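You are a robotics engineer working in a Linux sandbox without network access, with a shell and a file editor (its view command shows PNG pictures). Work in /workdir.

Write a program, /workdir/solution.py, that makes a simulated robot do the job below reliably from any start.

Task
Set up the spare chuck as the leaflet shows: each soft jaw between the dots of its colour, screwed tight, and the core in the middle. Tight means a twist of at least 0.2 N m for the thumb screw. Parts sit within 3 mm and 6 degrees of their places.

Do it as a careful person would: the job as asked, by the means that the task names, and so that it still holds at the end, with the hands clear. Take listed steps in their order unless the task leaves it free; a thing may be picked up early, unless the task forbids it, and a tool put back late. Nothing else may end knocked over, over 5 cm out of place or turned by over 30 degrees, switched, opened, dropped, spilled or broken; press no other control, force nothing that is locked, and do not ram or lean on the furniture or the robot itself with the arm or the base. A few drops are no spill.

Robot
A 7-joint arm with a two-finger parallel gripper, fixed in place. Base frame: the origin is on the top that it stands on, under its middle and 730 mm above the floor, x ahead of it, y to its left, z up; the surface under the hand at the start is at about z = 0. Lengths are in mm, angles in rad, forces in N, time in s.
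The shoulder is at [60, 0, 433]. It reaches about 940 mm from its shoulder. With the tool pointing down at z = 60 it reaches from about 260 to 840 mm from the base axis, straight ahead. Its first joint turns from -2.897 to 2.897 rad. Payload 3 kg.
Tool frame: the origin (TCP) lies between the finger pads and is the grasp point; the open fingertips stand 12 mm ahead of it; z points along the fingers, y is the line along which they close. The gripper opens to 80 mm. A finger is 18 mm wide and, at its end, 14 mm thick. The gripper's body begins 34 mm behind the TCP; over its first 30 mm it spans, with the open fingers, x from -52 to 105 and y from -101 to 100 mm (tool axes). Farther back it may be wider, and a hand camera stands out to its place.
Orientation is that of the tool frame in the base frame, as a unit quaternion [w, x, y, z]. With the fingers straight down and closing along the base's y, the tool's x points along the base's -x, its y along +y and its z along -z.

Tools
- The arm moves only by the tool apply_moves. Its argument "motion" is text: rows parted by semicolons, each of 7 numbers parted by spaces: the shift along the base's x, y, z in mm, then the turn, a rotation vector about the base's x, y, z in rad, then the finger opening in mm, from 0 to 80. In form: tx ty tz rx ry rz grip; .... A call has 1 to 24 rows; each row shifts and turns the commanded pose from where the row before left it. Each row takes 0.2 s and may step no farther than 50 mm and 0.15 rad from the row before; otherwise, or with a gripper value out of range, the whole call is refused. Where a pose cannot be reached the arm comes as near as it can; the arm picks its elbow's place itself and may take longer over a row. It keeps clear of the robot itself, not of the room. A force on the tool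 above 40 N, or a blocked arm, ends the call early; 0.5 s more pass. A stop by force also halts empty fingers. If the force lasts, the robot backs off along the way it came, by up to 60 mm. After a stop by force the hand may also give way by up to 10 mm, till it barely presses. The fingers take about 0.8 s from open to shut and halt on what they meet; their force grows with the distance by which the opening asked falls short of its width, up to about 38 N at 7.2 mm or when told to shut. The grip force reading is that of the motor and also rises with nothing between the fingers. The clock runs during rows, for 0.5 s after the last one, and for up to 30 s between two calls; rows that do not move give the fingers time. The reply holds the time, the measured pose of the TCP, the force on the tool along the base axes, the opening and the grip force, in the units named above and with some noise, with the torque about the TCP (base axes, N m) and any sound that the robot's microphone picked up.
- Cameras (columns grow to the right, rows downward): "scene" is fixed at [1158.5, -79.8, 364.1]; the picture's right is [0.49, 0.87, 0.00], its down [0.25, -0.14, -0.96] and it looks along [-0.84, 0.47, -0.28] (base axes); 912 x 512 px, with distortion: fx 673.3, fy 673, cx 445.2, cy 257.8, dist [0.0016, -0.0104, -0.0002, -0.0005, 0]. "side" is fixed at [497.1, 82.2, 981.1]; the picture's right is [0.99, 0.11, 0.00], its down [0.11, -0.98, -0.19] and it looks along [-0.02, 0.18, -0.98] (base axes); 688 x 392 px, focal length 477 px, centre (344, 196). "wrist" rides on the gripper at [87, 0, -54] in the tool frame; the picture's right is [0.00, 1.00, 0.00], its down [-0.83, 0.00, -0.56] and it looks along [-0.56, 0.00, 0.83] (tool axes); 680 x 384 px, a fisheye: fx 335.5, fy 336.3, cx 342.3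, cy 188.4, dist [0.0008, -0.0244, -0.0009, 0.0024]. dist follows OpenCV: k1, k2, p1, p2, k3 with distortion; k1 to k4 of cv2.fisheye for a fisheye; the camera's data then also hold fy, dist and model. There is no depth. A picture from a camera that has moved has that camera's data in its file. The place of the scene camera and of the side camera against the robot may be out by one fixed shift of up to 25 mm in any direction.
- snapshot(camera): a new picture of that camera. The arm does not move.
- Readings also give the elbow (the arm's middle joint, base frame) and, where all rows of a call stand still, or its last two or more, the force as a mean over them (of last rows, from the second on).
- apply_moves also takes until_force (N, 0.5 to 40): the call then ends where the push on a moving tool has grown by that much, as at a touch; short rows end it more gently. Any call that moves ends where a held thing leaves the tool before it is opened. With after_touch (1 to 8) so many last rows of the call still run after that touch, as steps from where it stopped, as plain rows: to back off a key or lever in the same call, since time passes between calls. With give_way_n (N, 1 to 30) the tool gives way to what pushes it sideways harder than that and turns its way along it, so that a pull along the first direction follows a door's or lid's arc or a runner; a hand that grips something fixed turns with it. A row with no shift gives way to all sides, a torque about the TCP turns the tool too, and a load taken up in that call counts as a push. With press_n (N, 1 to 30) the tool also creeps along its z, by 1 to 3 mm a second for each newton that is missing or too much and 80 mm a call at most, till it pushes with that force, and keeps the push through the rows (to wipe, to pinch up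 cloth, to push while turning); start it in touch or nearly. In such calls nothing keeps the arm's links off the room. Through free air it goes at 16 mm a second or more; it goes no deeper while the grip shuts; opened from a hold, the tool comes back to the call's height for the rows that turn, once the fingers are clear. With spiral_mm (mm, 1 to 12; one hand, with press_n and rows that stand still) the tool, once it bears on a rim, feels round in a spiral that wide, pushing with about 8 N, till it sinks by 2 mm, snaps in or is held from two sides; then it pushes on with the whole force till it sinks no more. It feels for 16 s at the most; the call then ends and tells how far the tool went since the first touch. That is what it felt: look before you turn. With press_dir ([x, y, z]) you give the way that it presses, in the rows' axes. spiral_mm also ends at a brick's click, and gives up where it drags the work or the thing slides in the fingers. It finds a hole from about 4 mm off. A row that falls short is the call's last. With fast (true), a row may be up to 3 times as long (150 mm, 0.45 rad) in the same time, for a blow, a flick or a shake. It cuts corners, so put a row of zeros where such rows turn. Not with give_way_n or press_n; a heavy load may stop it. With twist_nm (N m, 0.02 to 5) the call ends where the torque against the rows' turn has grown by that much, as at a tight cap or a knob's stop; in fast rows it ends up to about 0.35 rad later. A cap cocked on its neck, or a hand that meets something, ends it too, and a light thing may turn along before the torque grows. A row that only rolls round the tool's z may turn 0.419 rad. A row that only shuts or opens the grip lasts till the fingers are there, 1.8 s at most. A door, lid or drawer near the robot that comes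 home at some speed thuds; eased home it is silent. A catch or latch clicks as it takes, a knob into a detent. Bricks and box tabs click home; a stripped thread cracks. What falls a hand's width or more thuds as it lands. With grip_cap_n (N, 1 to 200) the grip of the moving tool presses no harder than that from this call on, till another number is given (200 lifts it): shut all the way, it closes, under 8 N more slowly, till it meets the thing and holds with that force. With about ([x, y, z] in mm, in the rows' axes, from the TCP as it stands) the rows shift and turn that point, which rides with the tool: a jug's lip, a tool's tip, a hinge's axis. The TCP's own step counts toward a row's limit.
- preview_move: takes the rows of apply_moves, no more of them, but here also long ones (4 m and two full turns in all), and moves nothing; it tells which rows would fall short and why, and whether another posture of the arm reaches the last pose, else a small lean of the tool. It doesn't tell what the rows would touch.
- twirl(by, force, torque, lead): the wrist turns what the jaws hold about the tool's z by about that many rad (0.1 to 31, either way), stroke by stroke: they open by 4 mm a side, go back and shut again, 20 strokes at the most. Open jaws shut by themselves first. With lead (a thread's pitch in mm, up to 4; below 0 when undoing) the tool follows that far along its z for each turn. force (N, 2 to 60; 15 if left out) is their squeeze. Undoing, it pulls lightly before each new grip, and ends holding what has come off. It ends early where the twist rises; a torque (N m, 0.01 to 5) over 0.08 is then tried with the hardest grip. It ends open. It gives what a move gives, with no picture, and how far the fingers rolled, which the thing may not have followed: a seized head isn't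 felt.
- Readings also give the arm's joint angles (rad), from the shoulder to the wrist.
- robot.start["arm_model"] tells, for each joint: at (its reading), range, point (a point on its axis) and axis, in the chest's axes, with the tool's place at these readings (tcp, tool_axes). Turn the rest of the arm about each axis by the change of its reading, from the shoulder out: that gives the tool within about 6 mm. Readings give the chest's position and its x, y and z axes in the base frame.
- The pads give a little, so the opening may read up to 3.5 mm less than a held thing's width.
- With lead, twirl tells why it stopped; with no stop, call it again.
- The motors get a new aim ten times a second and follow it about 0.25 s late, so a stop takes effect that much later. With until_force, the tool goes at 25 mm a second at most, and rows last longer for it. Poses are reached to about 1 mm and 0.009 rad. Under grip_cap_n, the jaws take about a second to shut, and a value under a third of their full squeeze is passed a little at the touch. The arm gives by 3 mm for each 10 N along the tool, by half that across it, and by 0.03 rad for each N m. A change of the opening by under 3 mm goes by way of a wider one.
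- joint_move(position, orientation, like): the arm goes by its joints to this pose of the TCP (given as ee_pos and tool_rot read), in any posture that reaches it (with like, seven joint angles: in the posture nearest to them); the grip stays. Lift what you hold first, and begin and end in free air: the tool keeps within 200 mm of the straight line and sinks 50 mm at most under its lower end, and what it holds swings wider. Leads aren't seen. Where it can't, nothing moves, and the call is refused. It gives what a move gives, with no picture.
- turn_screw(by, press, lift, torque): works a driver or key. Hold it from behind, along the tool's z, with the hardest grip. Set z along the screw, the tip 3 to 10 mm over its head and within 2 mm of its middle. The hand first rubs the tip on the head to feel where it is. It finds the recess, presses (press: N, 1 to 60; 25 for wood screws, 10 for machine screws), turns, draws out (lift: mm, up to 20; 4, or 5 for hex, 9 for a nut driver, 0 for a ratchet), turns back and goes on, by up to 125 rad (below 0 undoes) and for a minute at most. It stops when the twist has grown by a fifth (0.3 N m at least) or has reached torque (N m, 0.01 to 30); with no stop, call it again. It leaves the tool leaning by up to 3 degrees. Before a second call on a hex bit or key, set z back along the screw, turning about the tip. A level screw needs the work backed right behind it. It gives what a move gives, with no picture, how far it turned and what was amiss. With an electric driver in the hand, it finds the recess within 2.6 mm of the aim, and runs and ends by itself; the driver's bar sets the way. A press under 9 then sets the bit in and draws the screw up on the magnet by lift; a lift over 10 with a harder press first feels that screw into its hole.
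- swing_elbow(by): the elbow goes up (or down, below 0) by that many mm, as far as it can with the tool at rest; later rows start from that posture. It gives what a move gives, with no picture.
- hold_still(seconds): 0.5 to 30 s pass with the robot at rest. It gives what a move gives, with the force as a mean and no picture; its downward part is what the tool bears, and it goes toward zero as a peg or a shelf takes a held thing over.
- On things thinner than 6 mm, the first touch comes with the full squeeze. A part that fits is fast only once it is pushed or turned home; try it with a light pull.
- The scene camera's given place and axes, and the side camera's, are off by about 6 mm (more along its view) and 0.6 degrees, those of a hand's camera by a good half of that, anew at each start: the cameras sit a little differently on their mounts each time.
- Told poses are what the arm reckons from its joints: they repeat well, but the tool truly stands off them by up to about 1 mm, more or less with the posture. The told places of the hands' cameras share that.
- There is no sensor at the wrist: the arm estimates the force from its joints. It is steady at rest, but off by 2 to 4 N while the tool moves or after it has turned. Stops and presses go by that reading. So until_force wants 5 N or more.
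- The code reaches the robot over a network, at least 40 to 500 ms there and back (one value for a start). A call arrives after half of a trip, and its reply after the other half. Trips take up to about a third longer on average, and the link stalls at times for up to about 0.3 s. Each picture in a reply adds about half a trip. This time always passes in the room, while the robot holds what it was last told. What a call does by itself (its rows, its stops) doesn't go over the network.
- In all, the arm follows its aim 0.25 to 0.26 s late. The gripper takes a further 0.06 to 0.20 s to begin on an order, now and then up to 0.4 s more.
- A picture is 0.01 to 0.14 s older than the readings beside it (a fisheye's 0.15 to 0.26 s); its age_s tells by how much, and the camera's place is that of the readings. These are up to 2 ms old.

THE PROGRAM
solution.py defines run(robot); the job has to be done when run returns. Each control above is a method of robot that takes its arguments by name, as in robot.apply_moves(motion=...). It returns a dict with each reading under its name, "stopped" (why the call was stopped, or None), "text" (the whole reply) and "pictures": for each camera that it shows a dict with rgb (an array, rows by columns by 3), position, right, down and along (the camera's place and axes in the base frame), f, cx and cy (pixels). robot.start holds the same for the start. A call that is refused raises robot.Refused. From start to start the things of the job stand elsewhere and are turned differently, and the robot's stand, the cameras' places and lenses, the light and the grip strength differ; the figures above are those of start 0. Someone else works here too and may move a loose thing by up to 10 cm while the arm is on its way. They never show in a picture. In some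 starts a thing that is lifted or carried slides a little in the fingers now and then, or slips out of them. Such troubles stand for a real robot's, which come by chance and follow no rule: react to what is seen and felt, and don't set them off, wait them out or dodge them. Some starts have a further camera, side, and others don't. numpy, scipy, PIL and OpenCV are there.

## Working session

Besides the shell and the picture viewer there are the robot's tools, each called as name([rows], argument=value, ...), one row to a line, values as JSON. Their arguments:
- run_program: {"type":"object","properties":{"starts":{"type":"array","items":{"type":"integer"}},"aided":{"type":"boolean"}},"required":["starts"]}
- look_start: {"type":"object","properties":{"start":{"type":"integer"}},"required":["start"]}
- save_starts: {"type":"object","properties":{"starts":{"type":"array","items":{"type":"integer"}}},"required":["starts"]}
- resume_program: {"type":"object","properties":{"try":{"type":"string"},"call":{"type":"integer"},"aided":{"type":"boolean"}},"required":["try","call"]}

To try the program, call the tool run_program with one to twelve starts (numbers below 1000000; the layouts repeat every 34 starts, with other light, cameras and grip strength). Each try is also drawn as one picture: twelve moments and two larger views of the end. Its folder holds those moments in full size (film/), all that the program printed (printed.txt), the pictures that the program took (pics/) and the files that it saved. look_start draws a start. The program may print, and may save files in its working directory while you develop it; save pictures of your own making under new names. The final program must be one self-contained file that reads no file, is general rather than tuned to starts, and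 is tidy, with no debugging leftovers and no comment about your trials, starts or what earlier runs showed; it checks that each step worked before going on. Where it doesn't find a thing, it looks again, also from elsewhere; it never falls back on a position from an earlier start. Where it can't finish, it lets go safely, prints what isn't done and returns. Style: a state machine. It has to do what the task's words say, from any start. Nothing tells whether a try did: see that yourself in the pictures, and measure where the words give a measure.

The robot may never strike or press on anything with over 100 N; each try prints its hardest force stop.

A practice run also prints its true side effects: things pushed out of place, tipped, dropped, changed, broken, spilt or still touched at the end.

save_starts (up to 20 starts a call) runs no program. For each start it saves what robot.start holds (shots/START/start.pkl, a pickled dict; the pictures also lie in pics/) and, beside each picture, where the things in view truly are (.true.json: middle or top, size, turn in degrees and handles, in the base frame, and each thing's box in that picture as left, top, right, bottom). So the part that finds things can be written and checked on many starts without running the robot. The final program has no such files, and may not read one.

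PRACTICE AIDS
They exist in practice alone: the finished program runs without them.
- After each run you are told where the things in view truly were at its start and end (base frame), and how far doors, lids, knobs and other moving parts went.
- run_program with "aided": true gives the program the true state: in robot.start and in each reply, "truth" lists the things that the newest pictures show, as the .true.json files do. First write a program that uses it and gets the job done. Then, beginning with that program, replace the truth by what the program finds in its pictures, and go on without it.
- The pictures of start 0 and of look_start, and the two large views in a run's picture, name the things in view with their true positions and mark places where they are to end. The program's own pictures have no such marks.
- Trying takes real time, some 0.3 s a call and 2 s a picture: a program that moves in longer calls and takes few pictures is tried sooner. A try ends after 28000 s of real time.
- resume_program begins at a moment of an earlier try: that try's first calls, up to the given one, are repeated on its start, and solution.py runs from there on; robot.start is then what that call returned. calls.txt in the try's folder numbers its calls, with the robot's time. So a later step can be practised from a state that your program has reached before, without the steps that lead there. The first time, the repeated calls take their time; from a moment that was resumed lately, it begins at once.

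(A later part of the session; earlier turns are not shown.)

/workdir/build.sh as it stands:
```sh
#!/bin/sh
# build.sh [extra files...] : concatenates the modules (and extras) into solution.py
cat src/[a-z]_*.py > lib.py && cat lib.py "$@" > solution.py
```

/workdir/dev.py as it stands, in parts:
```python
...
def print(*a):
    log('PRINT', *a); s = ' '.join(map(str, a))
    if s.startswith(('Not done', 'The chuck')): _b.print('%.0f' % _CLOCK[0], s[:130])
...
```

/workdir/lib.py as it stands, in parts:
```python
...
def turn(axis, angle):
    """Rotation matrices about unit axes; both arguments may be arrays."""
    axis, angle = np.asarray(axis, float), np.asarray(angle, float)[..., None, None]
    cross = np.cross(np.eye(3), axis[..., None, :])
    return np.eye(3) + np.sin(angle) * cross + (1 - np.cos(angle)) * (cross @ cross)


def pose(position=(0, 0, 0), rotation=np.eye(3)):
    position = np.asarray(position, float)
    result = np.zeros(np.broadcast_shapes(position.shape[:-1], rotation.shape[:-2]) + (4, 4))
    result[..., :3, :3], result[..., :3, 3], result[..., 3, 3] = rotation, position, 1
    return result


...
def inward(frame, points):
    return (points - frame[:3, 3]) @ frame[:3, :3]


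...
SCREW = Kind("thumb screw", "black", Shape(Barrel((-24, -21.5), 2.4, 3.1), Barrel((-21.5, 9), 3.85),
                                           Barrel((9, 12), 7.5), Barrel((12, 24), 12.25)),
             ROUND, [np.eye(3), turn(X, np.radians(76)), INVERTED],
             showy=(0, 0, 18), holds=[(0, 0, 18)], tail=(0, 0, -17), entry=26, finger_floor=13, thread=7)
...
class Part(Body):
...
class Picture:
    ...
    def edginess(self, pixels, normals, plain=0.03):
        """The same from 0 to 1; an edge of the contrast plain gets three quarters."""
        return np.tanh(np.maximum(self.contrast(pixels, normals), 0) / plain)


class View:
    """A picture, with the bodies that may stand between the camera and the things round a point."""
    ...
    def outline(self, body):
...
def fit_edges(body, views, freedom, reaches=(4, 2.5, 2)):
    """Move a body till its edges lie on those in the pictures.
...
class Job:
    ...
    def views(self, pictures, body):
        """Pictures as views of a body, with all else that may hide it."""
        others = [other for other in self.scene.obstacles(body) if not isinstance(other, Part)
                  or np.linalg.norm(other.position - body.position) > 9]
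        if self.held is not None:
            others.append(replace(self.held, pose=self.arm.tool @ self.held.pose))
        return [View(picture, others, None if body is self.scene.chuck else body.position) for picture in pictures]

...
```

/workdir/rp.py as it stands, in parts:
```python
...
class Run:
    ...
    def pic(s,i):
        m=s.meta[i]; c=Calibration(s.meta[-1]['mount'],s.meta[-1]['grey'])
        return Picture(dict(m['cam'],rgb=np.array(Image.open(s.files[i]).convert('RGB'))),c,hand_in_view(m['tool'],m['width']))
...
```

```bash
cd /workdir; cat src/e_pictures.py
```

```text
# ---------------------------------------------------------------------------------------------
# Pictures
# ---------------------------------------------------------------------------------------------

def sample(image, pixels):
    """Bilinear values of an image at pixels (column, row) of any shape."""
    flat = pixels.reshape(-1, 2).astype(np.float32)
    rows = np.resize(flat, (len(flat) // 256 + 1, 256, 2))
    values = cv2.remap(image, rows, None, cv2.INTER_LINEAR, borderMode=cv2.BORDER_REPLICATE)
    return values.reshape((-1,) + image.shape[2:])[:len(flat)].reshape(pixels.shape[:-1] + image.shape[2:])


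# Colours as stretches between two points of (log red / green, log blue / green), with grey at zero.
PALETTE = {"red": ((0.65, -0.03), (1.25, -0.12)), "blue": ((-0.2, 0.44), (-0.55, 0.7)),
           "yellow": ((0.1, -0.6), (0.22, -1.35)), "copper": ((0.34, -0.33), (0.6, -0.56)),
           "grey": ((0.02, -0.02), (-0.06, 0.02)), "board": ((-0.24, 0.07), (-0.29, 0.1)),
           "mat": ((-0.35, -0.19), (-0.41, -0.21)), "wood": ((0.16, -0.25), (0.2, -0.34))}


def chroma(tone):
    return tone[..., [0, 2]] - tone[..., [1]]


def ramp(value, start, end):
    return np.clip((value - start) / (end - start), 0, 1)


@dataclass
class Calibration:
    """What all pictures share: the camera's error in its own frame, and the chroma that grey has."""
    mount: np.ndarray = field(default_factory=pose)
    grey: np.ndarray = field(default_factory=lambda: np.zeros(2, np.float32))
    done: bool = False


@dataclass
class Outline:
    """A body's visible edge points and their tangents in its own frame; their pixels and normals in a picture."""
    points: np.ndarray
    tangents: np.ndarray
    pixels: np.ndarray
    normals: np.ndarray


class Picture:
    """A picture of the wrist camera."""

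    def __init__(self, data, calibration, hand):
        axes = Rotation.from_matrix(np.c_[data["right"], data["down"], data["along"]]).as_matrix()
        self.told, self.calibration, self.hand = pose(data["position"], axes), calibration, hand
        self.focal, self.middle = np.array([data["f"], data["fy"]]), np.array([data["cx"], data["cy"]])
        self.lens = np.r_[np.asarray(data["dist"])[::-1], 1]
        self.rgb = data["rgb"].astype(np.float32)
        self.size = np.array(self.rgb.shape[1::-1])
        smooth, level = (cv2.GaussianBlur(self.rgb, (0, 0), blur) + 12 for blur in (0.9, 5))
        self.tone = np.log(smooth)
        dx, dy = (cv2.Sobel(smooth, -1, *order, scale=1 / 8) / level for order in ((1, 0), (0, 1)))
        self.tensor = np.dstack([(dx * dx).mean(2), (dx * dy).mean(2), (dy * dy).mean(2)])

    @cached_property
    def colours(self):
        """For each colour of the parts, how likely each pixel is to have it."""
        tint = cv2.GaussianBlur(chroma(self.tone), (0, 0), 0.8) - self.calibration.grey
        gaps = []
        for start, end in np.float32(list(PALETTE.values())):
            share = np.clip((tint - start) @ (end - start) / np.sum((end - start) ** 2), 0, 1)
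            gaps.append(np.sum((tint - start - share[..., None] * (end - start)) ** 2, -1))
        odds = np.exp((np.min(gaps, 0) - gaps) / 0.012)
        colours = dict(zip(PALETTE, odds / odds.sum(0)))
        light = self.tone.mean(2)
        around = cv2.medianBlur(np.uint8(40 * light[::4, ::4]), 31)
        light = light - cv2.resize(around.astype(np.float32) / 40, tuple(self.size))
        colours["steel"] = colours["grey"] * ramp(light, -0.55, -0.15)
        colours["black"] = colours["grey"] * ramp(light, 0.25, -0.15)
        return colours

    @property
    def camera(self):
        return self.told @ self.calibration.mount

    @property
    def eye(self):
        return self.camera[:3, 3]

    def project(self, points):
        local = inward(self.camera, points)
        radius = np.maximum(np.hypot(local[..., 0], local[..., 1]), 1e-9)
        angle = np.arctan2(radius, local[..., 2])
        scale = angle * np.polyval(self.lens, angle ** 2) / radius
        return self.middle + self.focal * local[..., :2] * scale[..., None]

    def trace(self, points, tangents):
        """The pixels of points on edges, and the edges' normals there."""
        pixels, ahead = self.project(np.stack([points, points + 0.1 * tangents]))
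        return pixels, unit(ahead - pixels)[:, ::-1] * (1, -1)

    def frames(self, points):
        """Which points fall on the lit part of the picture."""
        pixels = self.project(points)
        return (np.all((pixels > 4) & (pixels < self.size - 5), -1)
                & (np.linalg.norm((pixels - self.middle) / self.focal, axis=-1) < 0.98))

    def scale_at(self, point):
        """mm to a pixel."""
        return np.linalg.norm(point - self.eye) / self.focal[0]

    def contrast(self, pixels, normals):
        """By how much the picture changes more across an edge than along it."""
        xx, xy, yy = np.moveaxis(sample(self.tensor, pixels), -1, 0)
        across = xx * normals[..., 0] ** 2 + 2 * xy * normals[..., 0] * normals[..., 1] + yy * normals[..., 1] ** 2
        return np.sqrt(np.maximum(across, 0)) - np.sqrt(np.maximum(xx + yy - across, 0))

    def edginess(self, pixels, normals, plain=0.03):
        """The same from 0 to 1; an edge of the contrast plain gets three quarters."""
        return np.tanh(np.maximum(self.contrast(pixels, normals), 0) / plain)


class View:
    """A picture, with the bodies that may stand between the camera and the things round a point."""

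    def __init__(self, picture, obstacles=(), point=None, of_hand=False):
        self.picture, self.blockers, self.of_hand = picture, picture.hand + list(obstacles), of_hand
        if point is not None:
            cloud = point + grid(*[np.linspace(-32, 32, 7)] * 2, (-20, 20))
            self.blockers = [body for body in self.blockers if body.hides(picture.eye, cloud).any()]

    def shows(self, points):
        shown = self.picture.frames(points)
        for body in self.blockers:
            shown = shown & ~body.hides(self.picture.eye, points)
        return shown

    def outline(self, body):
        picture = self.picture
        points, tangents = body.shape.edges(inward(body.pose, picture.eye), 4 * picture.scale_at(body.position))
        shown = self.shows(outward(body.pose, points))
        if body.shape is TENON.shape and self.of_hand:      # its chamfers make its width a poor guide to its distance
            shown &= np.abs(tangents @ body.pose[:3, :3].T @ picture.camera[:3, 0]) > 0.7
        elif body.shape is TENON.shape:                     # its sides mirror what it stands on
            shown &= points @ body.pose[2, :3] > 5.3
        points, tangents = points[shown], tangents[shown]
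        return Outline(points, tangents, *picture.trace(outward(body.pose, points), tangents @ body.pose[:3, :3].T))


@dataclass
class Matches:
    """Edge points of a body, and where a picture shows each of them."""
    picture: Picture
    points: np.ndarray
    pixels: np.ndarray
    normals: np.ndarray
    weights: np.ndarray

    def misses(self, frame):
        return ((self.picture.project(outward(frame, self.points)) - self.pixels) * self.normals).sum(1)


def match_edges(view, body, reach):
    """Look across each edge of a body, up to reach pixels far, for the edge in the picture."""
    picture, outline = view.picture, view.outline(body)
    points, pixels, normals = outline.points, outline.pixels, outline.normals
    steps = np.arange(-reach, reach + 0.1, 0.5)
    contrast = picture.contrast(pixels[:, None] + steps[:, None] * normals[:, None], normals[:, None])
    before, middle, after = contrast[:, :-2], contrast[:, 1:-1], contrast[:, 2:]
    merit = np.where((middle >= before) & (middle > after), middle, 0) * np.exp(-(steps[1:-1] / reach) ** 2)
    rows, best = np.arange(len(points)), merit.argmax(1)
    before, middle, after = before[rows, best], middle[rows, best], after[rows, best]
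    offset = steps[best + 1] + 0.25 * np.clip((after - before) / np.maximum(2 * middle - before - after, 1e-9), -1, 1)
    weights = np.clip(merit[rows, best] / 0.05 - 0.15, 0, 1)
    return Matches(picture, points, pixels + offset[:, None] * normals, normals, weights)


def close_in(matches, frame_for, unknown, tolerance):
    """Robust Gauss-Newton steps on unknowns that are expected to lie within about 1 of zero."""
    def misses(trial):
        frame = frame_for(trial)
        return np.concatenate([match.misses(frame) for match in matches])

    trust = np.concatenate([match.weights * min(1, 25 / (match.weights.sum() + 1)) for match in matches])
    basis = np.eye(len(unknown))
    for _ in range(3):
        miss = misses(unknown)
        slopes = np.array([misses(unknown + 1e-3 * step) - miss for step in basis]) * 1e3
        weighted = slopes * trust / (1 + (miss / tolerance) ** 2)
        unknown = unknown - np.linalg.solve(weighted @ slopes.T + basis, weighted @ miss + unknown)
    return unknown


def fit_edges(body, views, freedom, reaches=(4, 2.5, 2)):
    """Move a body till its edges lie on those in the pictures.

    The rows of freedom are the ways it may move (shift and turn), each as long as it is likely to.
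    """
    start, unknown = body.pose, np.zeros(len(freedom))

    def frame_for(trial):
        return nudged(start, trial @ freedom)

    for reach in reaches:
        matches = [match_edges(view, body, reach) for view in views]
        unknown = close_in(matches, frame_for, unknown, 0.35 * reach)
        body = replace(body, pose=frame_for(unknown))
    return body


def share_met(body, views):
    """The share of a body's visible edge points that lie on an edge in the pictures."""
    matches = [match_edges(view, body, 2.5) for view in views]
    met = np.concatenate([(match.weights > 0.15) & (np.abs(match.misses(body.pose)) < 1) for match in matches])
    return met.sum() / (len(met) + 5)


def on_the_level(shift, twist):
    return np.diag([shift, shift, 0, 0, 0, twist])[[0, 1, 5]]


# ---------------------------------------------------------------------------------------------
# Finding the chuck and calibrating the camera on it
# ---------------------------------------------------------------------------------------------

DOT_TINTS = {"red": (1, -0.5, -0.5), "yellow": (0.4, 0.4, -0.8), "blue": (-0.6, -0.4, 1)}


def find_dots(picture, around, reach):
    """The chuck's pose that best explains the coloured dots in a square of the bench, and how well (0 to 6)."""
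    cell = 2.0 if reach > 200 else 1.0
    steps = np.arange(-reach, reach, cell)
    plane = (grid(steps, steps, [0]) + (*around[:2], CHUCK_FACE)).reshape(len(steps), len(steps), 3)
    tone, framed = sample(picture.tone, picture.project(plane)), picture.frames(plane)
    spot = cv2.GaussianBlur(tone, (0, 0), 2.5 / cell)
    ring = np.round(circle(11 / cell, (0, 0, 0), 8)[0][:, :2]).astype(int)
    maps, places = {}, []
    for colour, tint in DOT_TINTS.items():
        shade = spot @ np.float32(tint)
        surround = np.sort([np.roll(shade, step, (0, 1)) for step in ring], axis=0)[-2]
        maps[colour] = np.clip(shade - surround, 0, None) * framed
        peaks = np.where(maps[colour] == cv2.dilate(maps[colour], np.ones((7, 7))), maps[colour], 0)
        for peak in plane.reshape(-1, 3)[np.argsort(-peaks.ravel())[:25]]:
            turns = turn(Z, np.arange(120) * np.pi / 60)
            places += [pose((peak - turns @ dot) * (1, 1, 0), turns) for dot in DOTS[colour]]
    places = np.concatenate(places)
    score = sum(np.tanh(sample(maps[colour], (outward(places, dots) - plane[0, 0])[..., 1::-1] / cell) / 0.25).sum(1)
                for colour, dots in DOTS.items())
    return places[score.argmax()], score.max()


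def calibrate(pictures, chucks, calibration):
    """Fit the chuck's pose, and the calibration in place, to pictures with a rough chuck each."""
    views = [View(picture) for picture in pictures]
    chucks = [fit_edges(chuck, [view], on_the_level(5, 0.05)) for view, chuck in zip(views, chucks)]
    start, unknown = chucks[0].pose, np.zeros(9)

    def frame_for(trial):
        calibration.mount = nudged(pose(), trial[3:] * np.repeat([3, 0.004], 3))
        return nudged(start, trial[:3] @ on_the_level(20, 0.1))

    for reach, tolerance in ((4, 20), (4, 2), (3, 1), (2, 0.7), (2, 0.7)):
        matches = [match_edges(view, chuck, reach) for view, chuck in zip(views, chucks)]
        unknown = close_in(matches, frame_for, unknown, tolerance)
        chucks = [Body(CHUCK, frame_for(unknown))] * len(pictures)
    face = outward(chucks[0].pose, circle(16, CHUCK_FACE * Z, 12)[0])
    tones = np.concatenate([sample(picture.tone, picture.project(face)) for picture in pictures])
    calibration.grey = np.median(chroma(tones[tones.max(1) <= np.percentile(tones.max(1), 70)]), 0)
    return chucks[0]
```

```bash
cd /workdir; cat src/f_parts.py; cat dev.py ev.sh rp.py t9.py ed.py
```

```text
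# ---------------------------------------------------------------------------------------------
# Finding the parts
# ---------------------------------------------------------------------------------------------

SPOT_SIZES = {"copper": 16, "red": 13, "blue": 13, "yellow": 11, "black": 10, "steel": 6}    # large parts first
WORK_AREA = Box((-560, 560), (-340, 330), (-50, 200))     # in the board's frame
WHITE_PAPER = Shape(Box((-62, 62), (-131, -104), (0, 50)), Box((-222, 222), (198, 330), (0, 50)))
FARTHEST_SIGHT = 450
LOW_FLOORS, ALL_FLOORS = (0, BOARD_TOP), (0, BOARD_TOP, CHUCK_FACE, MASTER_TOP, JAW_TOP)


@dataclass
class Sighting:
    part: Part
    quality: float      # how well the pictures agree with the part's edges and colour, up to 1
    support: float      # the same summed along the edges; it decides between rivals


def merits(part, view, shifts=np.zeros((1, 3))):
    """For each shift of a part and each of its edge points, how well the picture agrees."""
    picture, outline = view.picture, view.outline(part)
    if not len(outline.points):
        return np.zeros((len(shifts), 0))
    eye = inward(part.pose, picture.eye)
    side = unit(np.cross(outline.tangents, outline.points - eye)) * max(2.2 * picture.scale_at(part.position), 1.5)
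    probes = outline.points + np.stack([side, -side])
    inside = part.shape.hides(eye, eye + 2 * (probes - eye))
    moves = picture.project(part.position + shifts) - picture.project(part.position)
    tint = sample(picture.colours[part.kind.colour], picture.project(outward(part.pose, probes)) + moves[:, None, None])
    edge = picture.edginess(outline.pixels + moves[:, None], outline.normals)
    within, rim = tint.max(1) * (0.25 + 0.75 * edge), (edge + (tint * np.where(inside, 1, -1)).sum(1)) / 2
    return np.where(inside.all(0), within, rim)


def top_sides(tenon, view):
    """How clearly a picture shows each side of a tenon block's upper face that is in view."""
    corners = outward(tenon.pose, grid(*[(-1, 1)] * 3) * tenon.shape.solids[0].half)
    corners = corners[np.argsort(corners[:, 2])[4:]]
    corners = corners[np.argsort(np.arctan2(*(corners - tenon.position)[:, :2].T))]
    sides = [line(corners[index - 1], corners[index], 6) for index in range(4)]
    return [view.picture.edginess(*view.picture.trace(*side)).mean() for side in sides if view.shows(side[0]).all()]


def appraise(part, views):
    points = [merits(part, view)[0] for view in views]
    lengths = [4 * view.picture.scale_at(part.position) for view in views]
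    support = np.mean([(merit - 0.4).sum() * length for merit, length in zip(points, lengths)])
    points = np.concatenate(points)
    quality = points.sum() / (len(points) + 3)
    if part.kind is TENON:      # its colour tells little, so its upper face must be outlined all round
        faintest = [min(sides) for sides in (top_sides(part, view) for view in views) if len(sides) > 1]
        quality = (quality + np.mean(faintest or 0)) / 2
    return Sighting(part, quality, support)


def spots(picture, colour, scene):
    """Points on the lines of sight to part-sized spots of a colour."""
    def around(image, radius):
        ring = np.round(circle(radius / 2, (0, 0, 0), 8)[0][:, :2]).astype(int)
        return [np.roll(image, step, (0, 1)) for step in ring]

    size, steps = SPOT_SIZES[colour], np.arange(-380, 380, 2.0)
    plane = (grid(steps, steps, [30]) + picture.eye * (1, 1, 0)).reshape(len(steps), len(steps), 3)
    pixels = picture.project(plane)
    likely = cv2.GaussianBlur(sample(picture.colours[colour], pixels) * picture.frames(plane), (0, 0), size / 4)
    if colour == "black":
        likely -= np.mean(around(likely, 22), 0)
    if colour == "steel":       # grey with edges all round it
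        edges = np.sqrt(sample(picture.tensor[..., 0] + picture.tensor[..., 2], pixels))
        walls = np.max([around(edges, radius) for radius in range(4, 17)], 0).min(0)
        likely *= cv2.GaussianBlur(np.tanh(np.maximum(walls - edges, 0) / 0.03), (0, 0), 1.2)
    points = plane[(likely > 0.3) & (likely == cv2.dilate(likely, np.ones((size + 1, size + 1))))]
    keep = WORK_AREA.distance(inward(scene.board.pose, points)) < 0
    keep &= np.linalg.norm(points - picture.eye, axis=1) < FARTHEST_SIGHT
    return points[keep & View(picture, [scene.stand, scene.leaflet]).shows(points)]


def resting_parts(kind, eye, spot, floors, scene):
    """For each way of resting and each floor, the part at all its yaws on the line of sight to a spot."""
    for rest in kind.rests:
        lowest = (kind.shape.surface(4) @ rest[2]).min()
        middle = rest @ kind.showy
        upright = abs(rest[2, 2]) > 0.99
        if kind is SCREW and rest[2, 2] > 0.99:     # it hangs in its rack by the collar
            lowest -= 1
        count = 1 if upright and kind.is_round else 24 if kind.is_round else 6 if upright and kind is TENON else 12
        turns = turn(Z, np.arange(count) * np.pi / 12)
        for floor in floors:
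            seen = eye + (spot - eye) * (floor - lowest + middle[2] - eye[2]) / (spot[2] - eye[2])
            if scene.bears(seen, floor, 14):
                yield floor, seen, [Part(kind.shape, pose(seen - yaw @ middle, yaw @ rest), kind) for yaw in turns]


def has_colour(view, point, colour):
    """The most that a picture shows of a colour round a point."""
    return sample(view.picture.colours[colour], view.picture.project(circle(3, point, 6)[0])).max()


def recognise(kinds, spot, picture, pictures, floors, scene, known):
    """Sightings that explain a spot in one picture and agree with the others."""
    obstacles = [scene.stand, scene.board, scene.chuck] + known
    colour, first = kinds[0].colour, View(picture, obstacles, spot)
    views = [first] + [View(other, obstacles, spot) for other in pictures if other is not picture
                       and other.frames(spot) and np.linalg.norm(spot - other.eye) < FARTHEST_SIGHT]
    offsets = np.arange(-6, 7) * max(1.5 * picture.scale_at(spot), SPOT_SIZES[colour] / 7)
    shifts, rough, sightings = grid(offsets, offsets, [0]), [], []

    def best_shifted(part):
        scores = (merits(part, first, shifts) - 0.25).sum(1)
        return scores.max(), replace(part, pose=shifted(part.pose, shifts[scores.argmax()]))

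    for kind in kinds:
        for floor, seen, parts in resting_parts(kind, picture.eye, spot, floors, scene):
            if first.shows(seen) and np.mean([has_colour(view, seen, colour) for view in views if view.shows(seen)]) > 0.45:
                rough.append((*max(map(best_shifted, parts), key=lambda entry: entry[0]), floor))
    rough.sort(key=lambda entry: -entry[0])
    for score, part, floor in rough[:5]:
        if score > max(0.5 * rough[0][0], 2):
            part = best_shifted(fit_edges(part, views, on_the_level(4, 0.15), (5, 3)))[1]
            part = fit_edges(part, views, on_the_level(4, 0.15), (5, 3, 2))
            if scene.bears(part.position, floor, 5):
                sightings += [appraise(twin, views) for twin in look_alikes(part)]
    for sighting in sightings if colour == "steel" else []:     # print and chance corners can pass for a tenon block
        witnesses = sum(len(top_sides(sighting.part, view)) == 4 for view in views)
        sighting.quality -= 0.3 * (witnesses < min(2, len(pictures)))
        sighting.quality -= 0.15 * (WHITE_PAPER.distance(inward(scene.board.pose, sighting.part.position)) < 0)
    return sightings


def look_alikes(part):
    """A part and, for a jaw, the poses that differ from it by the places of its holes alone."""
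    turns = [np.eye(3)] + ([turn(axis, np.pi) for axis in (X, Y, Z)] if part.shape is JAW_SHAPE else [])
    return [replace(part, pose=part.pose @ pose(rotation=rotation)) for rotation in turns]


def find_parts(pictures, kinds, scene, floors=LOW_FLOORS, near=None, least=0.5, known=()):
    """Sightings of loose parts of these kinds but for those known, anywhere or within near = (point, radius)."""
    found, taken = [], list(known) + [scene.fitted(seat) for seat in scene.seats if seat.filled]
    for colour in SPOT_SIZES:
        wanted, rivals = [kind for kind in kinds if kind.colour == colour], []
        clues = [(spot, picture) for picture in pictures if wanted for spot in spots(picture, colour, scene)]
        for spot, picture in sorted(clues, key=lambda clue: np.linalg.norm(clue[0] - clue[1].eye)):
            if near and np.linalg.norm(np.cross(near[0] - picture.eye, unit(spot - picture.eye))) > near[1]:
                continue
            sure = taken + [rival.part for rival in rivals if rival.quality > 0.62]
            if not any(part.kind.colour == colour and part.hides(picture.eye, 2 * spot - picture.eye) for part in sure):
                rivals += recognise(wanted, spot, picture, pictures, floors, scene, taken)
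        for rival in sorted(rivals, key=lambda rival: -rival.support):
            inside = outward(rival.part.pose, np.array(rival.part.kind.holds))
            if rival.quality > least and all(body.distance(inside).min() > 4 and rival.part.distance(body.position) > 2
                                             for body in [scene.chuck, scene.board] + taken):
                found.append(rival)
                taken.append(rival.part)
    return found


def find_in_hand(part, picture, tool):
    """A held part as a picture shows it. It may have slid or pivoted between the pads, if that fits clearly better."""
    views, (ahead, across, _, tcp) = [View(picture, of_hand=True)], tool[:3].T
    ways = np.r_[np.c_[[ahead, across, Z], np.zeros((3, 3))], [np.r_[np.cross(across, part.position - tcp), across]]]
    doubt = 0.02 if part.kind is TENON else 0       # of each mm along the line of sight

    def sharpness(rival, bonus=0):
        outline = views[0].outline(rival)
        return (picture.edginess(outline.pixels, outline.normals, 0.06).sum() + bonus) / (len(outline.points) + 3)

    unmoved = fit_edges(part, views, np.diag([0.35, 0.3, 0.7, 0.008]) @ ways, (6, 3.5, 2))
    rivals = [(sharpness(unmoved, 5) + 0.02, unmoved)]
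    for slide, pivot in grid(np.arange(-3, 13, 3), np.arange(-4, 5) * 0.11):
        start = replace(part, pose=pose(tcp - slide * Z, turn(across, pivot)) @ pose(-tcp) @ part.pose)
        rival = fit_edges(start, views, np.diag([0.6, 0.3, 2, 0.1]) @ ways, (7, 4, 3, 2))
        change = np.linalg.norm(np.r_[rival.position - part.position, 30 * turn_between(part.pose, rival.pose)])
        depth = abs((rival.position - part.position) @ unit(part.position - picture.eye))
        rivals.append((sharpness(rival) - 0.004 * change - doubt * depth, rival))
    return max(rivals, key=lambda rival: rival[0])[1]




# ---- development logging (never part of the final file)
import pickle, time as _time, builtins as _b
np.set_printoptions(precision=2, suppress=True, linewidth=220)
_LOG = open('log.txt', 'w'); _META = []; _CLOCK = [0.0]
def log(*a): _b.print('%.0f' % _CLOCK[0], *a, file=_LOG, flush=True)
def print(*a):
    log('PRINT', *a); s = ' '.join(map(str, a))
    if s.startswith(('Not done', 'The chuck')): _b.print('%.0f' % _CLOCK[0], s[:130])
_call = Arm.call
def _logged(self, control, **k):
    o = _call(self, control, **k); _CLOCK[0] = o['time']
    if control != 'hold_still':
        log('   ', control, {a: b for a, b in k.items() if a not in ('motion', 'position', 'orientation', 'like')} or '', self.position, 'F', self.force, 'Tz', self.torque[2], 'w', self.width, self.angles if control in ('joint_move', 'twirl') else '', o.get('heard') or '', (self.stopped or '')[:110])
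    return o
Arm.call = _logged
def _snap(self):
    self.arm.call('hold_still', seconds=0.5)
    o = self.arm.robot.snapshot(camera='wrist'); d = o['pictures']['wrist']
    _META.append(dict(tag=self._state, tool=self.arm.tool, width=self.arm.width, truth=o.get('truth'), cam={k: v for k, v in d.items() if k != 'rgb'},
        mount=self.calibration.mount, grey=self.calibration.grey, chuck=self.scene.chuck and self.scene.chuck.pose, board=self.scene.board and self.scene.board.pose,
        filled=[s.filled for s in self.scene.seats], loose=[(p.kind.name, p.pose) for p in self.scene.loose], time=_CLOCK[0],
        held=self.held and (self.held.kind.name, self.held.pose), part=self.transfer and (self.transfer.part.kind.name, self.transfer.part.pose),
        seat=self.transfer and self.transfer.goal.seat and self.transfer.goal.seat.name))
    pickle.dump(_META, open('meta.pkl', 'wb')); log('    snap', len(_META) - 1)
    for t in o.get('truth') or []:
        if 'size' in t and self.held is not None and np.linalg.norm(np.array(t['centre']) - self.arm.position) < 45:
            log('    TRUE in hand', t['name'], inward(self.arm.tool, np.array(t['centre'])), 'tilt', t['tilt'])
    return Picture(d, self.calibration, hand_in_view(self.arm.tool, self.arm.width))
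Job.snap = _snap
def _wrap(name, after=None):
    f = getattr(Job, name)
    def g(self, *a, **k):
        if after is None: self._state = name; log('STATE', name)
        before = (self.held and self.held.pose, self.scene.chuck); t0 = _time.process_time()
        r = f(self, *a, **k)
        if after: after(self, r, before, *a)
        elif name == 'choose' and r is State.APPROACH:
            t = self.transfer; log('  plan', t.part.kind.name, t.part.position, 'up %.2f' % t.part.pose[2, 2], 'pitch %.0f' % np.degrees(np.arcsin(t.grasp.tool[2, 0])), 'place %.0f' % np.degrees(tilt_of(t.goal.pose @ np.linalg.inv(t.grasp.held))), t.goal.seat and t.goal.seat.name, 'rise', t.goal.rise, 'open %.0f' % t.grasp.opening, '$%.1f' % t.price, 'cpu %.1f' % (_time.process_time() - t0))
        return r
    setattr(Job, name, g)
for _s in State:
    if _s is not State.DONE: _wrap(_s.name.lower())
_wrap('see_in_hand', lambda j, r, b, *a: log('  in hand', b[0][:3, 3], '->', j.held.position, 'turn', np.degrees(turn_between(b[0], j.held.pose))))
_wrap('see_chuck', lambda j, r, b, *a: log('  chuck', j.scene.chuck.position, 'moved', j.scene.chuck.position - b[1].position, np.degrees(turn_between(b[1].pose, j.scene.chuck.pose))[2].round(2), 'met %.2f' % share_met(j.scene.chuck, j.views(a[0], j.scene.chuck))))
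_wrap('see_seated', lambda j, r, b, *a: log('  seated', a[0].name, a[2:], r and ('q%.2f s%.0f' % (r.quality, r.support), inward(j.scene.fitted(a[0]).pose, r.part.position))))
_wrap('note', lambda j, r, b, *a: a[0] and log('  note', '; '.join('%s %s up%.1f q%.2f' % (s.part.kind.name[:5], s.part.position.round(), s.part.pose[2, 2], s.quality) for s in a[0])))
#!/bin/sh
# ev.sh run [maxlines] : the events of a run, repeats folded
grep -h "PRINT" runs/$1/log.txt | grep -v "in place$\|: tight$" | sed 's/PRINT //' | cut -c1-${W:-110} | awk '{t=$1; $1=""; if(!($0 in n)){o[++k]=$0; f[$0]=t}; n[$0]++} END{for(i=1;i<=k;i++) printf "  %s%s%s\n", f[o[i]], o[i], (n[o[i]]>1?" x" n[o[i]]:"")}' | head -${2:-12}
"""replay helpers for dev runs"""
from viz import *
import os,json
NAMES={k.name:k for k in KINDS}
TRUTH={'depth stop':STOP,'tenon block':TENON,'thumb screw':SCREW,'round mould core':CORE,**{k.name:k for k in JAWS.values()}}
class Run:
    def __init__(s,run):
        s.run=run if '/' in run else sorted(glob.glob(f'runs/{run}'))[-1]
        s.meta=pickle.load(open(f'{s.run}/meta.pkl','rb'))
        f=sorted(glob.glob(f'{s.run}/pics/*_wrist.png'),key=lambda f:int(f.split('/')[-1].split('_')[0])); s.files=f[len(f)-len(s.meta):]
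    def pic(s,i):
        m=s.meta[i]; c=Calibration(s.meta[-1]['mount'],s.meta[-1]['grey'])
        return Picture(dict(m['cam'],rgb=np.array(Image.open(s.files[i]).convert('RGB'))),c,hand_in_view(m['tool'],m['width']))
    def scene(s,i):
        m=s.meta[i]; sc=Scene(); sc.chuck=Body(CHUCK,m['chuck']); sc.board=Body(BOARD,m['board'])
        for q,f in zip(sc.seats,m['filled']): q.filled=f
        sc.loose=[Part(NAMES[n].shape,p,NAMES[n]) for n,p in m['loose']]; return sc
    def job(s,i):
        st=pickle.load(open('shots/0/start.pkl','rb')); st['stopped']=None
        class R: start=st
        j=Job(R()); m=s.meta[i]; j.scene=s.scene(i); j.planner=TransferPlanner(j.arm,j.scene); j.arm.tool=m['tool']; j.arm.width=m['width']
        j.arm.angles=j.arm.kinematics.solve(m['tool'][None])[0][0]
        if m['held']: k=NAMES[m['held'][0]]; j.held=Part(k.shape,m['held'][1],k)
        return j
from data import *
from tools_truth import truth
import time,sys
from multiprocessing import Pool
class R:
    def __init__(s,st): s.start=st
def part_of(t):
    k=KINDS[t['name']]; Rz=turn(Z,np.radians(t['yaw'])); c=np.array(t['centre'],float)
    Rr=Rz@(INVERTED if t['tilt']>150 else k.rests[1] if t['tilt']>30 else np.eye(3))
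    p=Part(k.shape,pose(c,Rr),k); fl=0 if t['foot_top_z'][0]<4 else 8
    p.pose[2,3]+=fl-p.skin()[:,2].min(); return p
def setup(s):
    st=pickle.load(open(f'shots/{s}/start.pkl','rb')); st.setdefault('stopped',None); arm=Arm(R(st)); sc=Scene(); T=truth(s)
    ch=[t for t in T if t['name']=='spare chuck']
    if not ch: return None
    f=pose((*ch[0]['centre'][:2],0),turn(Z,np.radians(ch[0]['yaw']))); sc.chuck=Body(CHUCK,f); sc.board=Body(BOARD,f)
    sc.loose=[part_of(t) for t in T if t['name'] in KINDS]
    return arm,sc,TransferPlanner(arm,sc)
def desc(t): 
    g=t.grasp; return '%s p%.0f>%.0f r%.0f $%.1f'%(t.part.kind.name[:3],np.degrees(tilt_of(g.tool))*np.sign(g.tool[2,0]+1e-9),np.degrees(tilt_of(t.goal.pose@np.linalg.inv(g.held))),t.goal.rise,t.price)
def one(s):
    x=setup(s)
    if x is None: return f'{s} -'
    arm,sc,pl=x; out=[]; t0=time.time()
    for step in sc.steps:
        for p in sorted([p for p in sc.loose if any(p.kind is q.kind for q in step)],key=lambda p:abs(p.pose[2,2])):
            seats=[q for q in step if q.kind is p.kind and not q.filled]
            for k in range(3):
                t=pl.to_seat(p,seats) if p.pose[2,2]>-.5 else None
                if t: break
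                u=pl.to_board(p)
                if not u: break
                out.append('STAGE '+desc(u)); 
                if p.pose[2,2]<-.5:
                    h=np.arctan2(u.goal.pose[1,2],u.goal.pose[0,2]); p.pose=pose(u.goal.pose[:3,3],turn(Z,h+np.pi/2)@p.kind.rests[1]); p.pose[2,3]+=8-p.skin()[:,2].min()
                else: p.pose=u.goal.pose
            if t:
                t.goal.seat.filled=True
                if t.price>1.6: out.append(desc(t))
            else: out.append('FAIL %s %s'%(p.kind.name,p.position.round())); seats[0].filled=True
            sc.loose.remove(p)
    return '%d %.0fs '%(s,time.time()-t0)+'; '.join(out)
if __name__=='__main__':
    for l in Pool(2).map(one,[int(a) for a in sys.argv[1:]] or range(34),1): print(l)
def sub(f,*pairs):
    s=open(f).read()
    for a,b in pairs:
        assert a in s,(f,a); s=s.replace(a,b)
    open(f,'w').write(s)
def between(f,start,end,new):
    s=open(f).read(); i=s.index(start); j=s.index(end,i) if end else len(s)
    open(f,'w').write(s[:i]+new+s[j:])
```

```bash
cd /workdir; n=$(grep -n "snap 43$" runs/018_start22/log.txt | cut -d: -f1); sed -n "$((n-22)),$((n+95))p" runs/018_start22/log.txt | grep -v "seated\|chuck \[" | grep "snap\|TRUE\|in hand\|PRINT\|plan\|until_force': 6" | cut -c1-170
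```

```text
342     snap 41
342 PRINT blue soft jaw: in place
342   plan thumb screw [796.13 -84.4    8.94] up 0.24 pitch 28 place 48 thumb screw at yellow rise 6.5 open 36 $3.3 cpu 3.5
350     snap 42
363     snap 43
363     TRUE in hand thumb screw [12.98 -0.01 18.64] tilt 4
363 PRINT the thumb screw has slid in the fingers
365   in hand [13.71 -0.   16.55] -> [11.28  0.04 19.07] turn [-0.   -9.39 -0.  ]
369     apply_moves {'until_force': 6} [519.6  58.5 132.3] F [ 0.  -0.8  2.5] Tz 0.03 w 24.4   stopped in row 4: the force on the tool changed by as much as was asked; th
369 PRINT insert: the thumb screw at yellow does not go in
372     snap 44
372     TRUE in hand thumb screw [12.42 -0.04 18.75] tilt 6
372   in hand [11.28  0.04 19.07] -> [11.05  0.   18.91] turn [ 0.   -0.05  0.  ]
377     apply_moves {'until_force': 6} [521.4  56.4 132.8] F [1.2 0.5 1.3] Tz 0.14 w 24.4   stopped in row 4: the force on the tool changed by as much as was asked; the c
377 PRINT insert: the thumb screw at yellow does not go in
380     snap 45
380     TRUE in hand thumb screw [12.72 -0.62 18.13] tilt 6
380   in hand [11.05  0.   18.91] -> [11.2   0.17 19.09] turn [-0.   -0.02  0.  ]
387     apply_moves {'until_force': 6} [519.3  58.1 132.1] F [-1.2  0.   1.4] Tz 0.05 w 24.4   stopped in row 4: the force on the tool changed by as much as was asked; th
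387 PRINT insert: the thumb screw at yellow does not go in
390     snap 46
390     TRUE in hand thumb screw [12.6  -0.65 18.23] tilt 6
390   in hand [11.2   0.17 19.09] -> [11.09  0.2  19.06] turn [-0.   -0.06 -0.  ]
395     apply_moves {'until_force': 6} [520.   56.2 132.4] F [-0.3 -0.6  2.4] Tz -0.13 w 24.4   stopped in row 4: the force on the tool changed by as much as was asked; t
395 PRINT insert: the thumb screw at yellow does not go in
398     snap 47
398     TRUE in hand thumb screw [12.66 -0.52 19.19] tilt 6
398   in hand [11.09  0.2  19.06] -> [11.26  0.15 19.27] turn [-0.   -0.03 -0.  ]
404     apply_moves {'until_force': 6} [521.1  58.3 132.6] F [-1.3  0.3  1.2] Tz 0.08 w 24.4   stopped in row 4: the force on the tool changed by as much as was asked; th
404 PRINT insert: the thumb screw at yellow does not go in
407     snap 48
407     TRUE in hand thumb screw [12.8   0.09 19.2 ] tilt 6
407   in hand [11.26  0.15 19.27] -> [11.14  0.24 19.23] turn [ 0.   -0.06  0.  ]
413     apply_moves {'until_force': 6} [522.6  56.1 132.6] F [ 0.4 -1.5  0.6] Tz -0.21 w 24.4   stopped in row 4: the force on the tool changed by as much as was asked; t
413 PRINT insert: the thumb screw at yellow does not go in
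416     snap 49
416     TRUE in hand thumb screw [13.09 -0.22 18.84] tilt 6
416   in hand [11.14  0.24 19.23] -> [10.96  0.26 19.06] turn [-0.    0.04  0.  ]
421     apply_moves {'until_force': 6} [518.3  59.5 131.9] F [-0.7 -0.9  1. ] Tz -0.06 w 24.4   stopped in row 4: the force on the tool changed by as much as was asked; t
421 PRINT insert: the thumb screw at yellow does not go in
423 PRINT insert: the thumb screw at yellow did not go in
432     snap 50
432     TRUE in hand thumb screw [12.73 -0.67 18.39] tilt 82
432 PRINT the thumb screw has slid in the fingers
435   in hand [10.96  0.26 19.06] -> [12.66  0.32 18.65] turn [-0.  8. -0.]
```

```bash
cd /workdir; cat viz.py | head -40; cat > t20.py <<'E'
from rp import *
r=Run('018_start22')
base=r.meta[43]['held'][1]
for i in (43,44,47):
    m=r.meta[i]; pic=r.pic(i); tool=m['tool']; part=Part(SCREW.shape,tool@base,SCREW)
    views,(ahead,across,_,tcp)=[View(pic,of_hand=True)],tool[:3].T
    ways=np.r_[np.c_[[ahead,across,Z],np.zeros((3,3))],[np.r_[np.cross(across,part.position-tcp),across]]]
    print('snap',i)
    for pv in np.arange(-12,5,2):
        start=replace(part,pose=pose(tcp,turn(across,np.radians(pv)))@pose(-tcp)@part.pose)
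        rv=fit_edges(start,views,np.diag([1,0.3,1,0.001])@ways,(7,4,3,2))
        o=views[0].outline(rv); e=pic.edginess(o.pixels,o.normals,0.06); z=o.points[:,2]
        print(pv,inward(tool,rv.position).round(1),'all %.2f head %.2f(%d) shank %.2f(%d) tip %.2f(%d)'%(e.mean(),e[z>8].mean(),(z>8).sum(),e[(z<=8)&(z>-21)].mean(),((z<=8)&(z>-21)).sum(),e[z<=-21].mean(),(z<=-21).sum()))
E
export OMP_NUM_THREADS=1 OPENBLAS_NUM_THREADS=1; ./build.sh; timeout 200 python3 t20.py
```

```text
from lib import *
import pickle
np.set_printoptions(precision=2,suppress=True,linewidth=200)
def draw(pic,bodies,obst=[],scale=2,crop=None,gamma=.7):
    im=(255*np.clip(pic.rgb/max(np.percentile(pic.rgb,99),60),0,1)**gamma).astype(np.uint8)
    im=cv2.resize(im,None,fx=scale,fy=scale,interpolation=cv2.INTER_CUBIC)
    for b in bodies:
        px=View(pic,[o for o in obst if o is not b]).outline(b).pixels
        for p in px: cv2.circle(im,tuple(int(v) for v in np.round(((p+.5)*scale-.5)*8)),8,(0,255,0),-1,cv2.LINE_AA,3)
    if crop is not None:
        c,h=crop; c=np.round((c+.5)*scale).astype(int); h=int(h*scale)
        im=cv2.copyMakeBorder(im,h,h,h,h,cv2.BORDER_CONSTANT); c=np.clip(c,0,[im.shape[1]-2*h,im.shape[0]-2*h]); im=im[c[1]:c[1]+2*h,c[0]:c[0]+2*h]
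    return np.ascontiguousarray(im)
def save(ims,cols=2,name='pics/m.png',labels=None):
    ims=[i.copy() for i in ims]
    for i,l in zip(ims,labels or []): cv2.putText(i,str(l),(2,12),0,.42,(255,255,0),1,cv2.LINE_AA)
    while len(ims)%cols: ims.append(np.zeros_like(ims[0]))
    cv2.imwrite(name,np.vstack([np.hstack(ims[i:i+cols]) for i in range(0,len(ims),cols)])[...,::-1])
import glob
from PIL import Image
def dataset(run,mount):
    meta=pickle.load(open(f'{run}/meta.pkl','rb')); files=[f for f in sorted(glob.glob(f'{run}/pics/*_wrist.png'),key=lambda f:int(f.split('/')[-1].split('_')[0]))][1:]
    assert len(files)==len(meta),(len(files),len(meta))
    class L:
        def __len__(s): return len(meta)
        def __getitem__(s,i):
            m=meta[i]; p=Picture(dict(m['cam'],rgb=np.array(Image.open(files[i]).convert('RGB'))),mount,hand_in_view(m['tool'],m['width'])); p.meta=m; return p
    return meta,L()
def yaw(f): return np.degrees(np.arctan2(f[1,0],f[0,0]))
snap 43
-12 [10.5  0.  19.3] all 0.69 head 0.60(90) shank 0.96(48) tip 0.44(22)
-10 [11.   0.1 19.1] all 0.71 head 0.66(142) shank 0.96(48) tip 0.48(23)
-8 [11.8  0.1 18.7] all 0.67 head 0.64(170) shank 0.97(48) tip 0.32(26)
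-6 [13.  -0.1 18.5] all 0.67 head 0.59(163) shank 0.99(48) tip 0.53(26)
-4 [13.7 -0.2 18.2] all 0.67 head 0.59(154) shank 0.98(48) tip 0.61(28)
-2 [14.1 -0.2 17.8] all 0.68 head 0.61(151) shank 0.96(48) tip 0.54(28)
0 [14.2 -0.1 16.9] all 0.50 head 0.36(151) shank 0.92(50) tip 0.52(29)
2 [14.5 -0.1 16.3] all 0.46 head 0.31(163) shank 0.92(50) tip 0.46(31)
4 [14.9 -0.1 15.6] all 0.44 head 0.32(168) shank 0.88(50) tip 0.40(32)
snap 44
-12 [10.6  0.  19.4] all 0.67 head 0.56(90) shank 0.97(48) tip 0.44(22)
-10 [10.9 -0.  19. ] all 0.68 head 0.63(143) shank 0.96(48) tip 0.41(23)
-8 [11.7 -0.1 18.6] all 0.65 head 0.63(180) shank 0.91(48) tip 0.34(26)
-6 [12.7 -0.  18.5] all 0.60 head 0.53(171) shank 0.88(48) tip 0.49(26)
-4 [13.4 -0.  18.1] all 0.60 head 0.55(155) shank 0.86(48) tip 0.49(28)
-2 [13.7 -0.  17.6] all 0.59 head 0.53(159) shank 0.81(48) tip 0.49(28)
0 [14.1  0.  17. ] all 0.56 head 0.50(149) shank 0.77(50) tip 0.49(29)
2 [14.4 -0.  16.6] all 0.49 head 0.44(160) shank 0.69(50) tip 0.42(31)
4 [14.7  0.  15.9] all 0.43 head 0.38(153) shank 0.64(50) tip 0.38(32)
snap 47
-12 [10.3 -0.1 19.5] all 0.63 head 0.53(103) shank 0.96(48) tip 0.35(22)
-10 [11.3  0.1 19.2] all 0.66 head 0.61(138) shank 0.96(48) tip 0.34(24)
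-8 [11.9  0.1 18.9] all 0.66 head 0.62(170) shank 0.94(48) tip 0.42(26)
-6 [13.1  0.  18.8] all 0.65 head 0.59(168) shank 0.98(48) tip 0.44(26)
-4 [13.7 -0.2 18.5] all 0.66 head 0.61(153) shank 0.99(48) tip 0.42(28)
-2 [14.1 -0.2 17.7] all 0.58 head 0.50(151) shank 0.96(48) tip 0.42(28)
0 [14.4 -0.1 17.1] all 0.53 head 0.42(153) shank 0.95(50) tip 0.41(29)
2 [14.7 -0.  16.3] all 0.49 head 0.38(162) shank 0.93(50) tip 0.36(31)
4 [15.  -0.  15.9] all 0.49 head 0.39(164) shank 0.92(50) tip 0.34(32)
```

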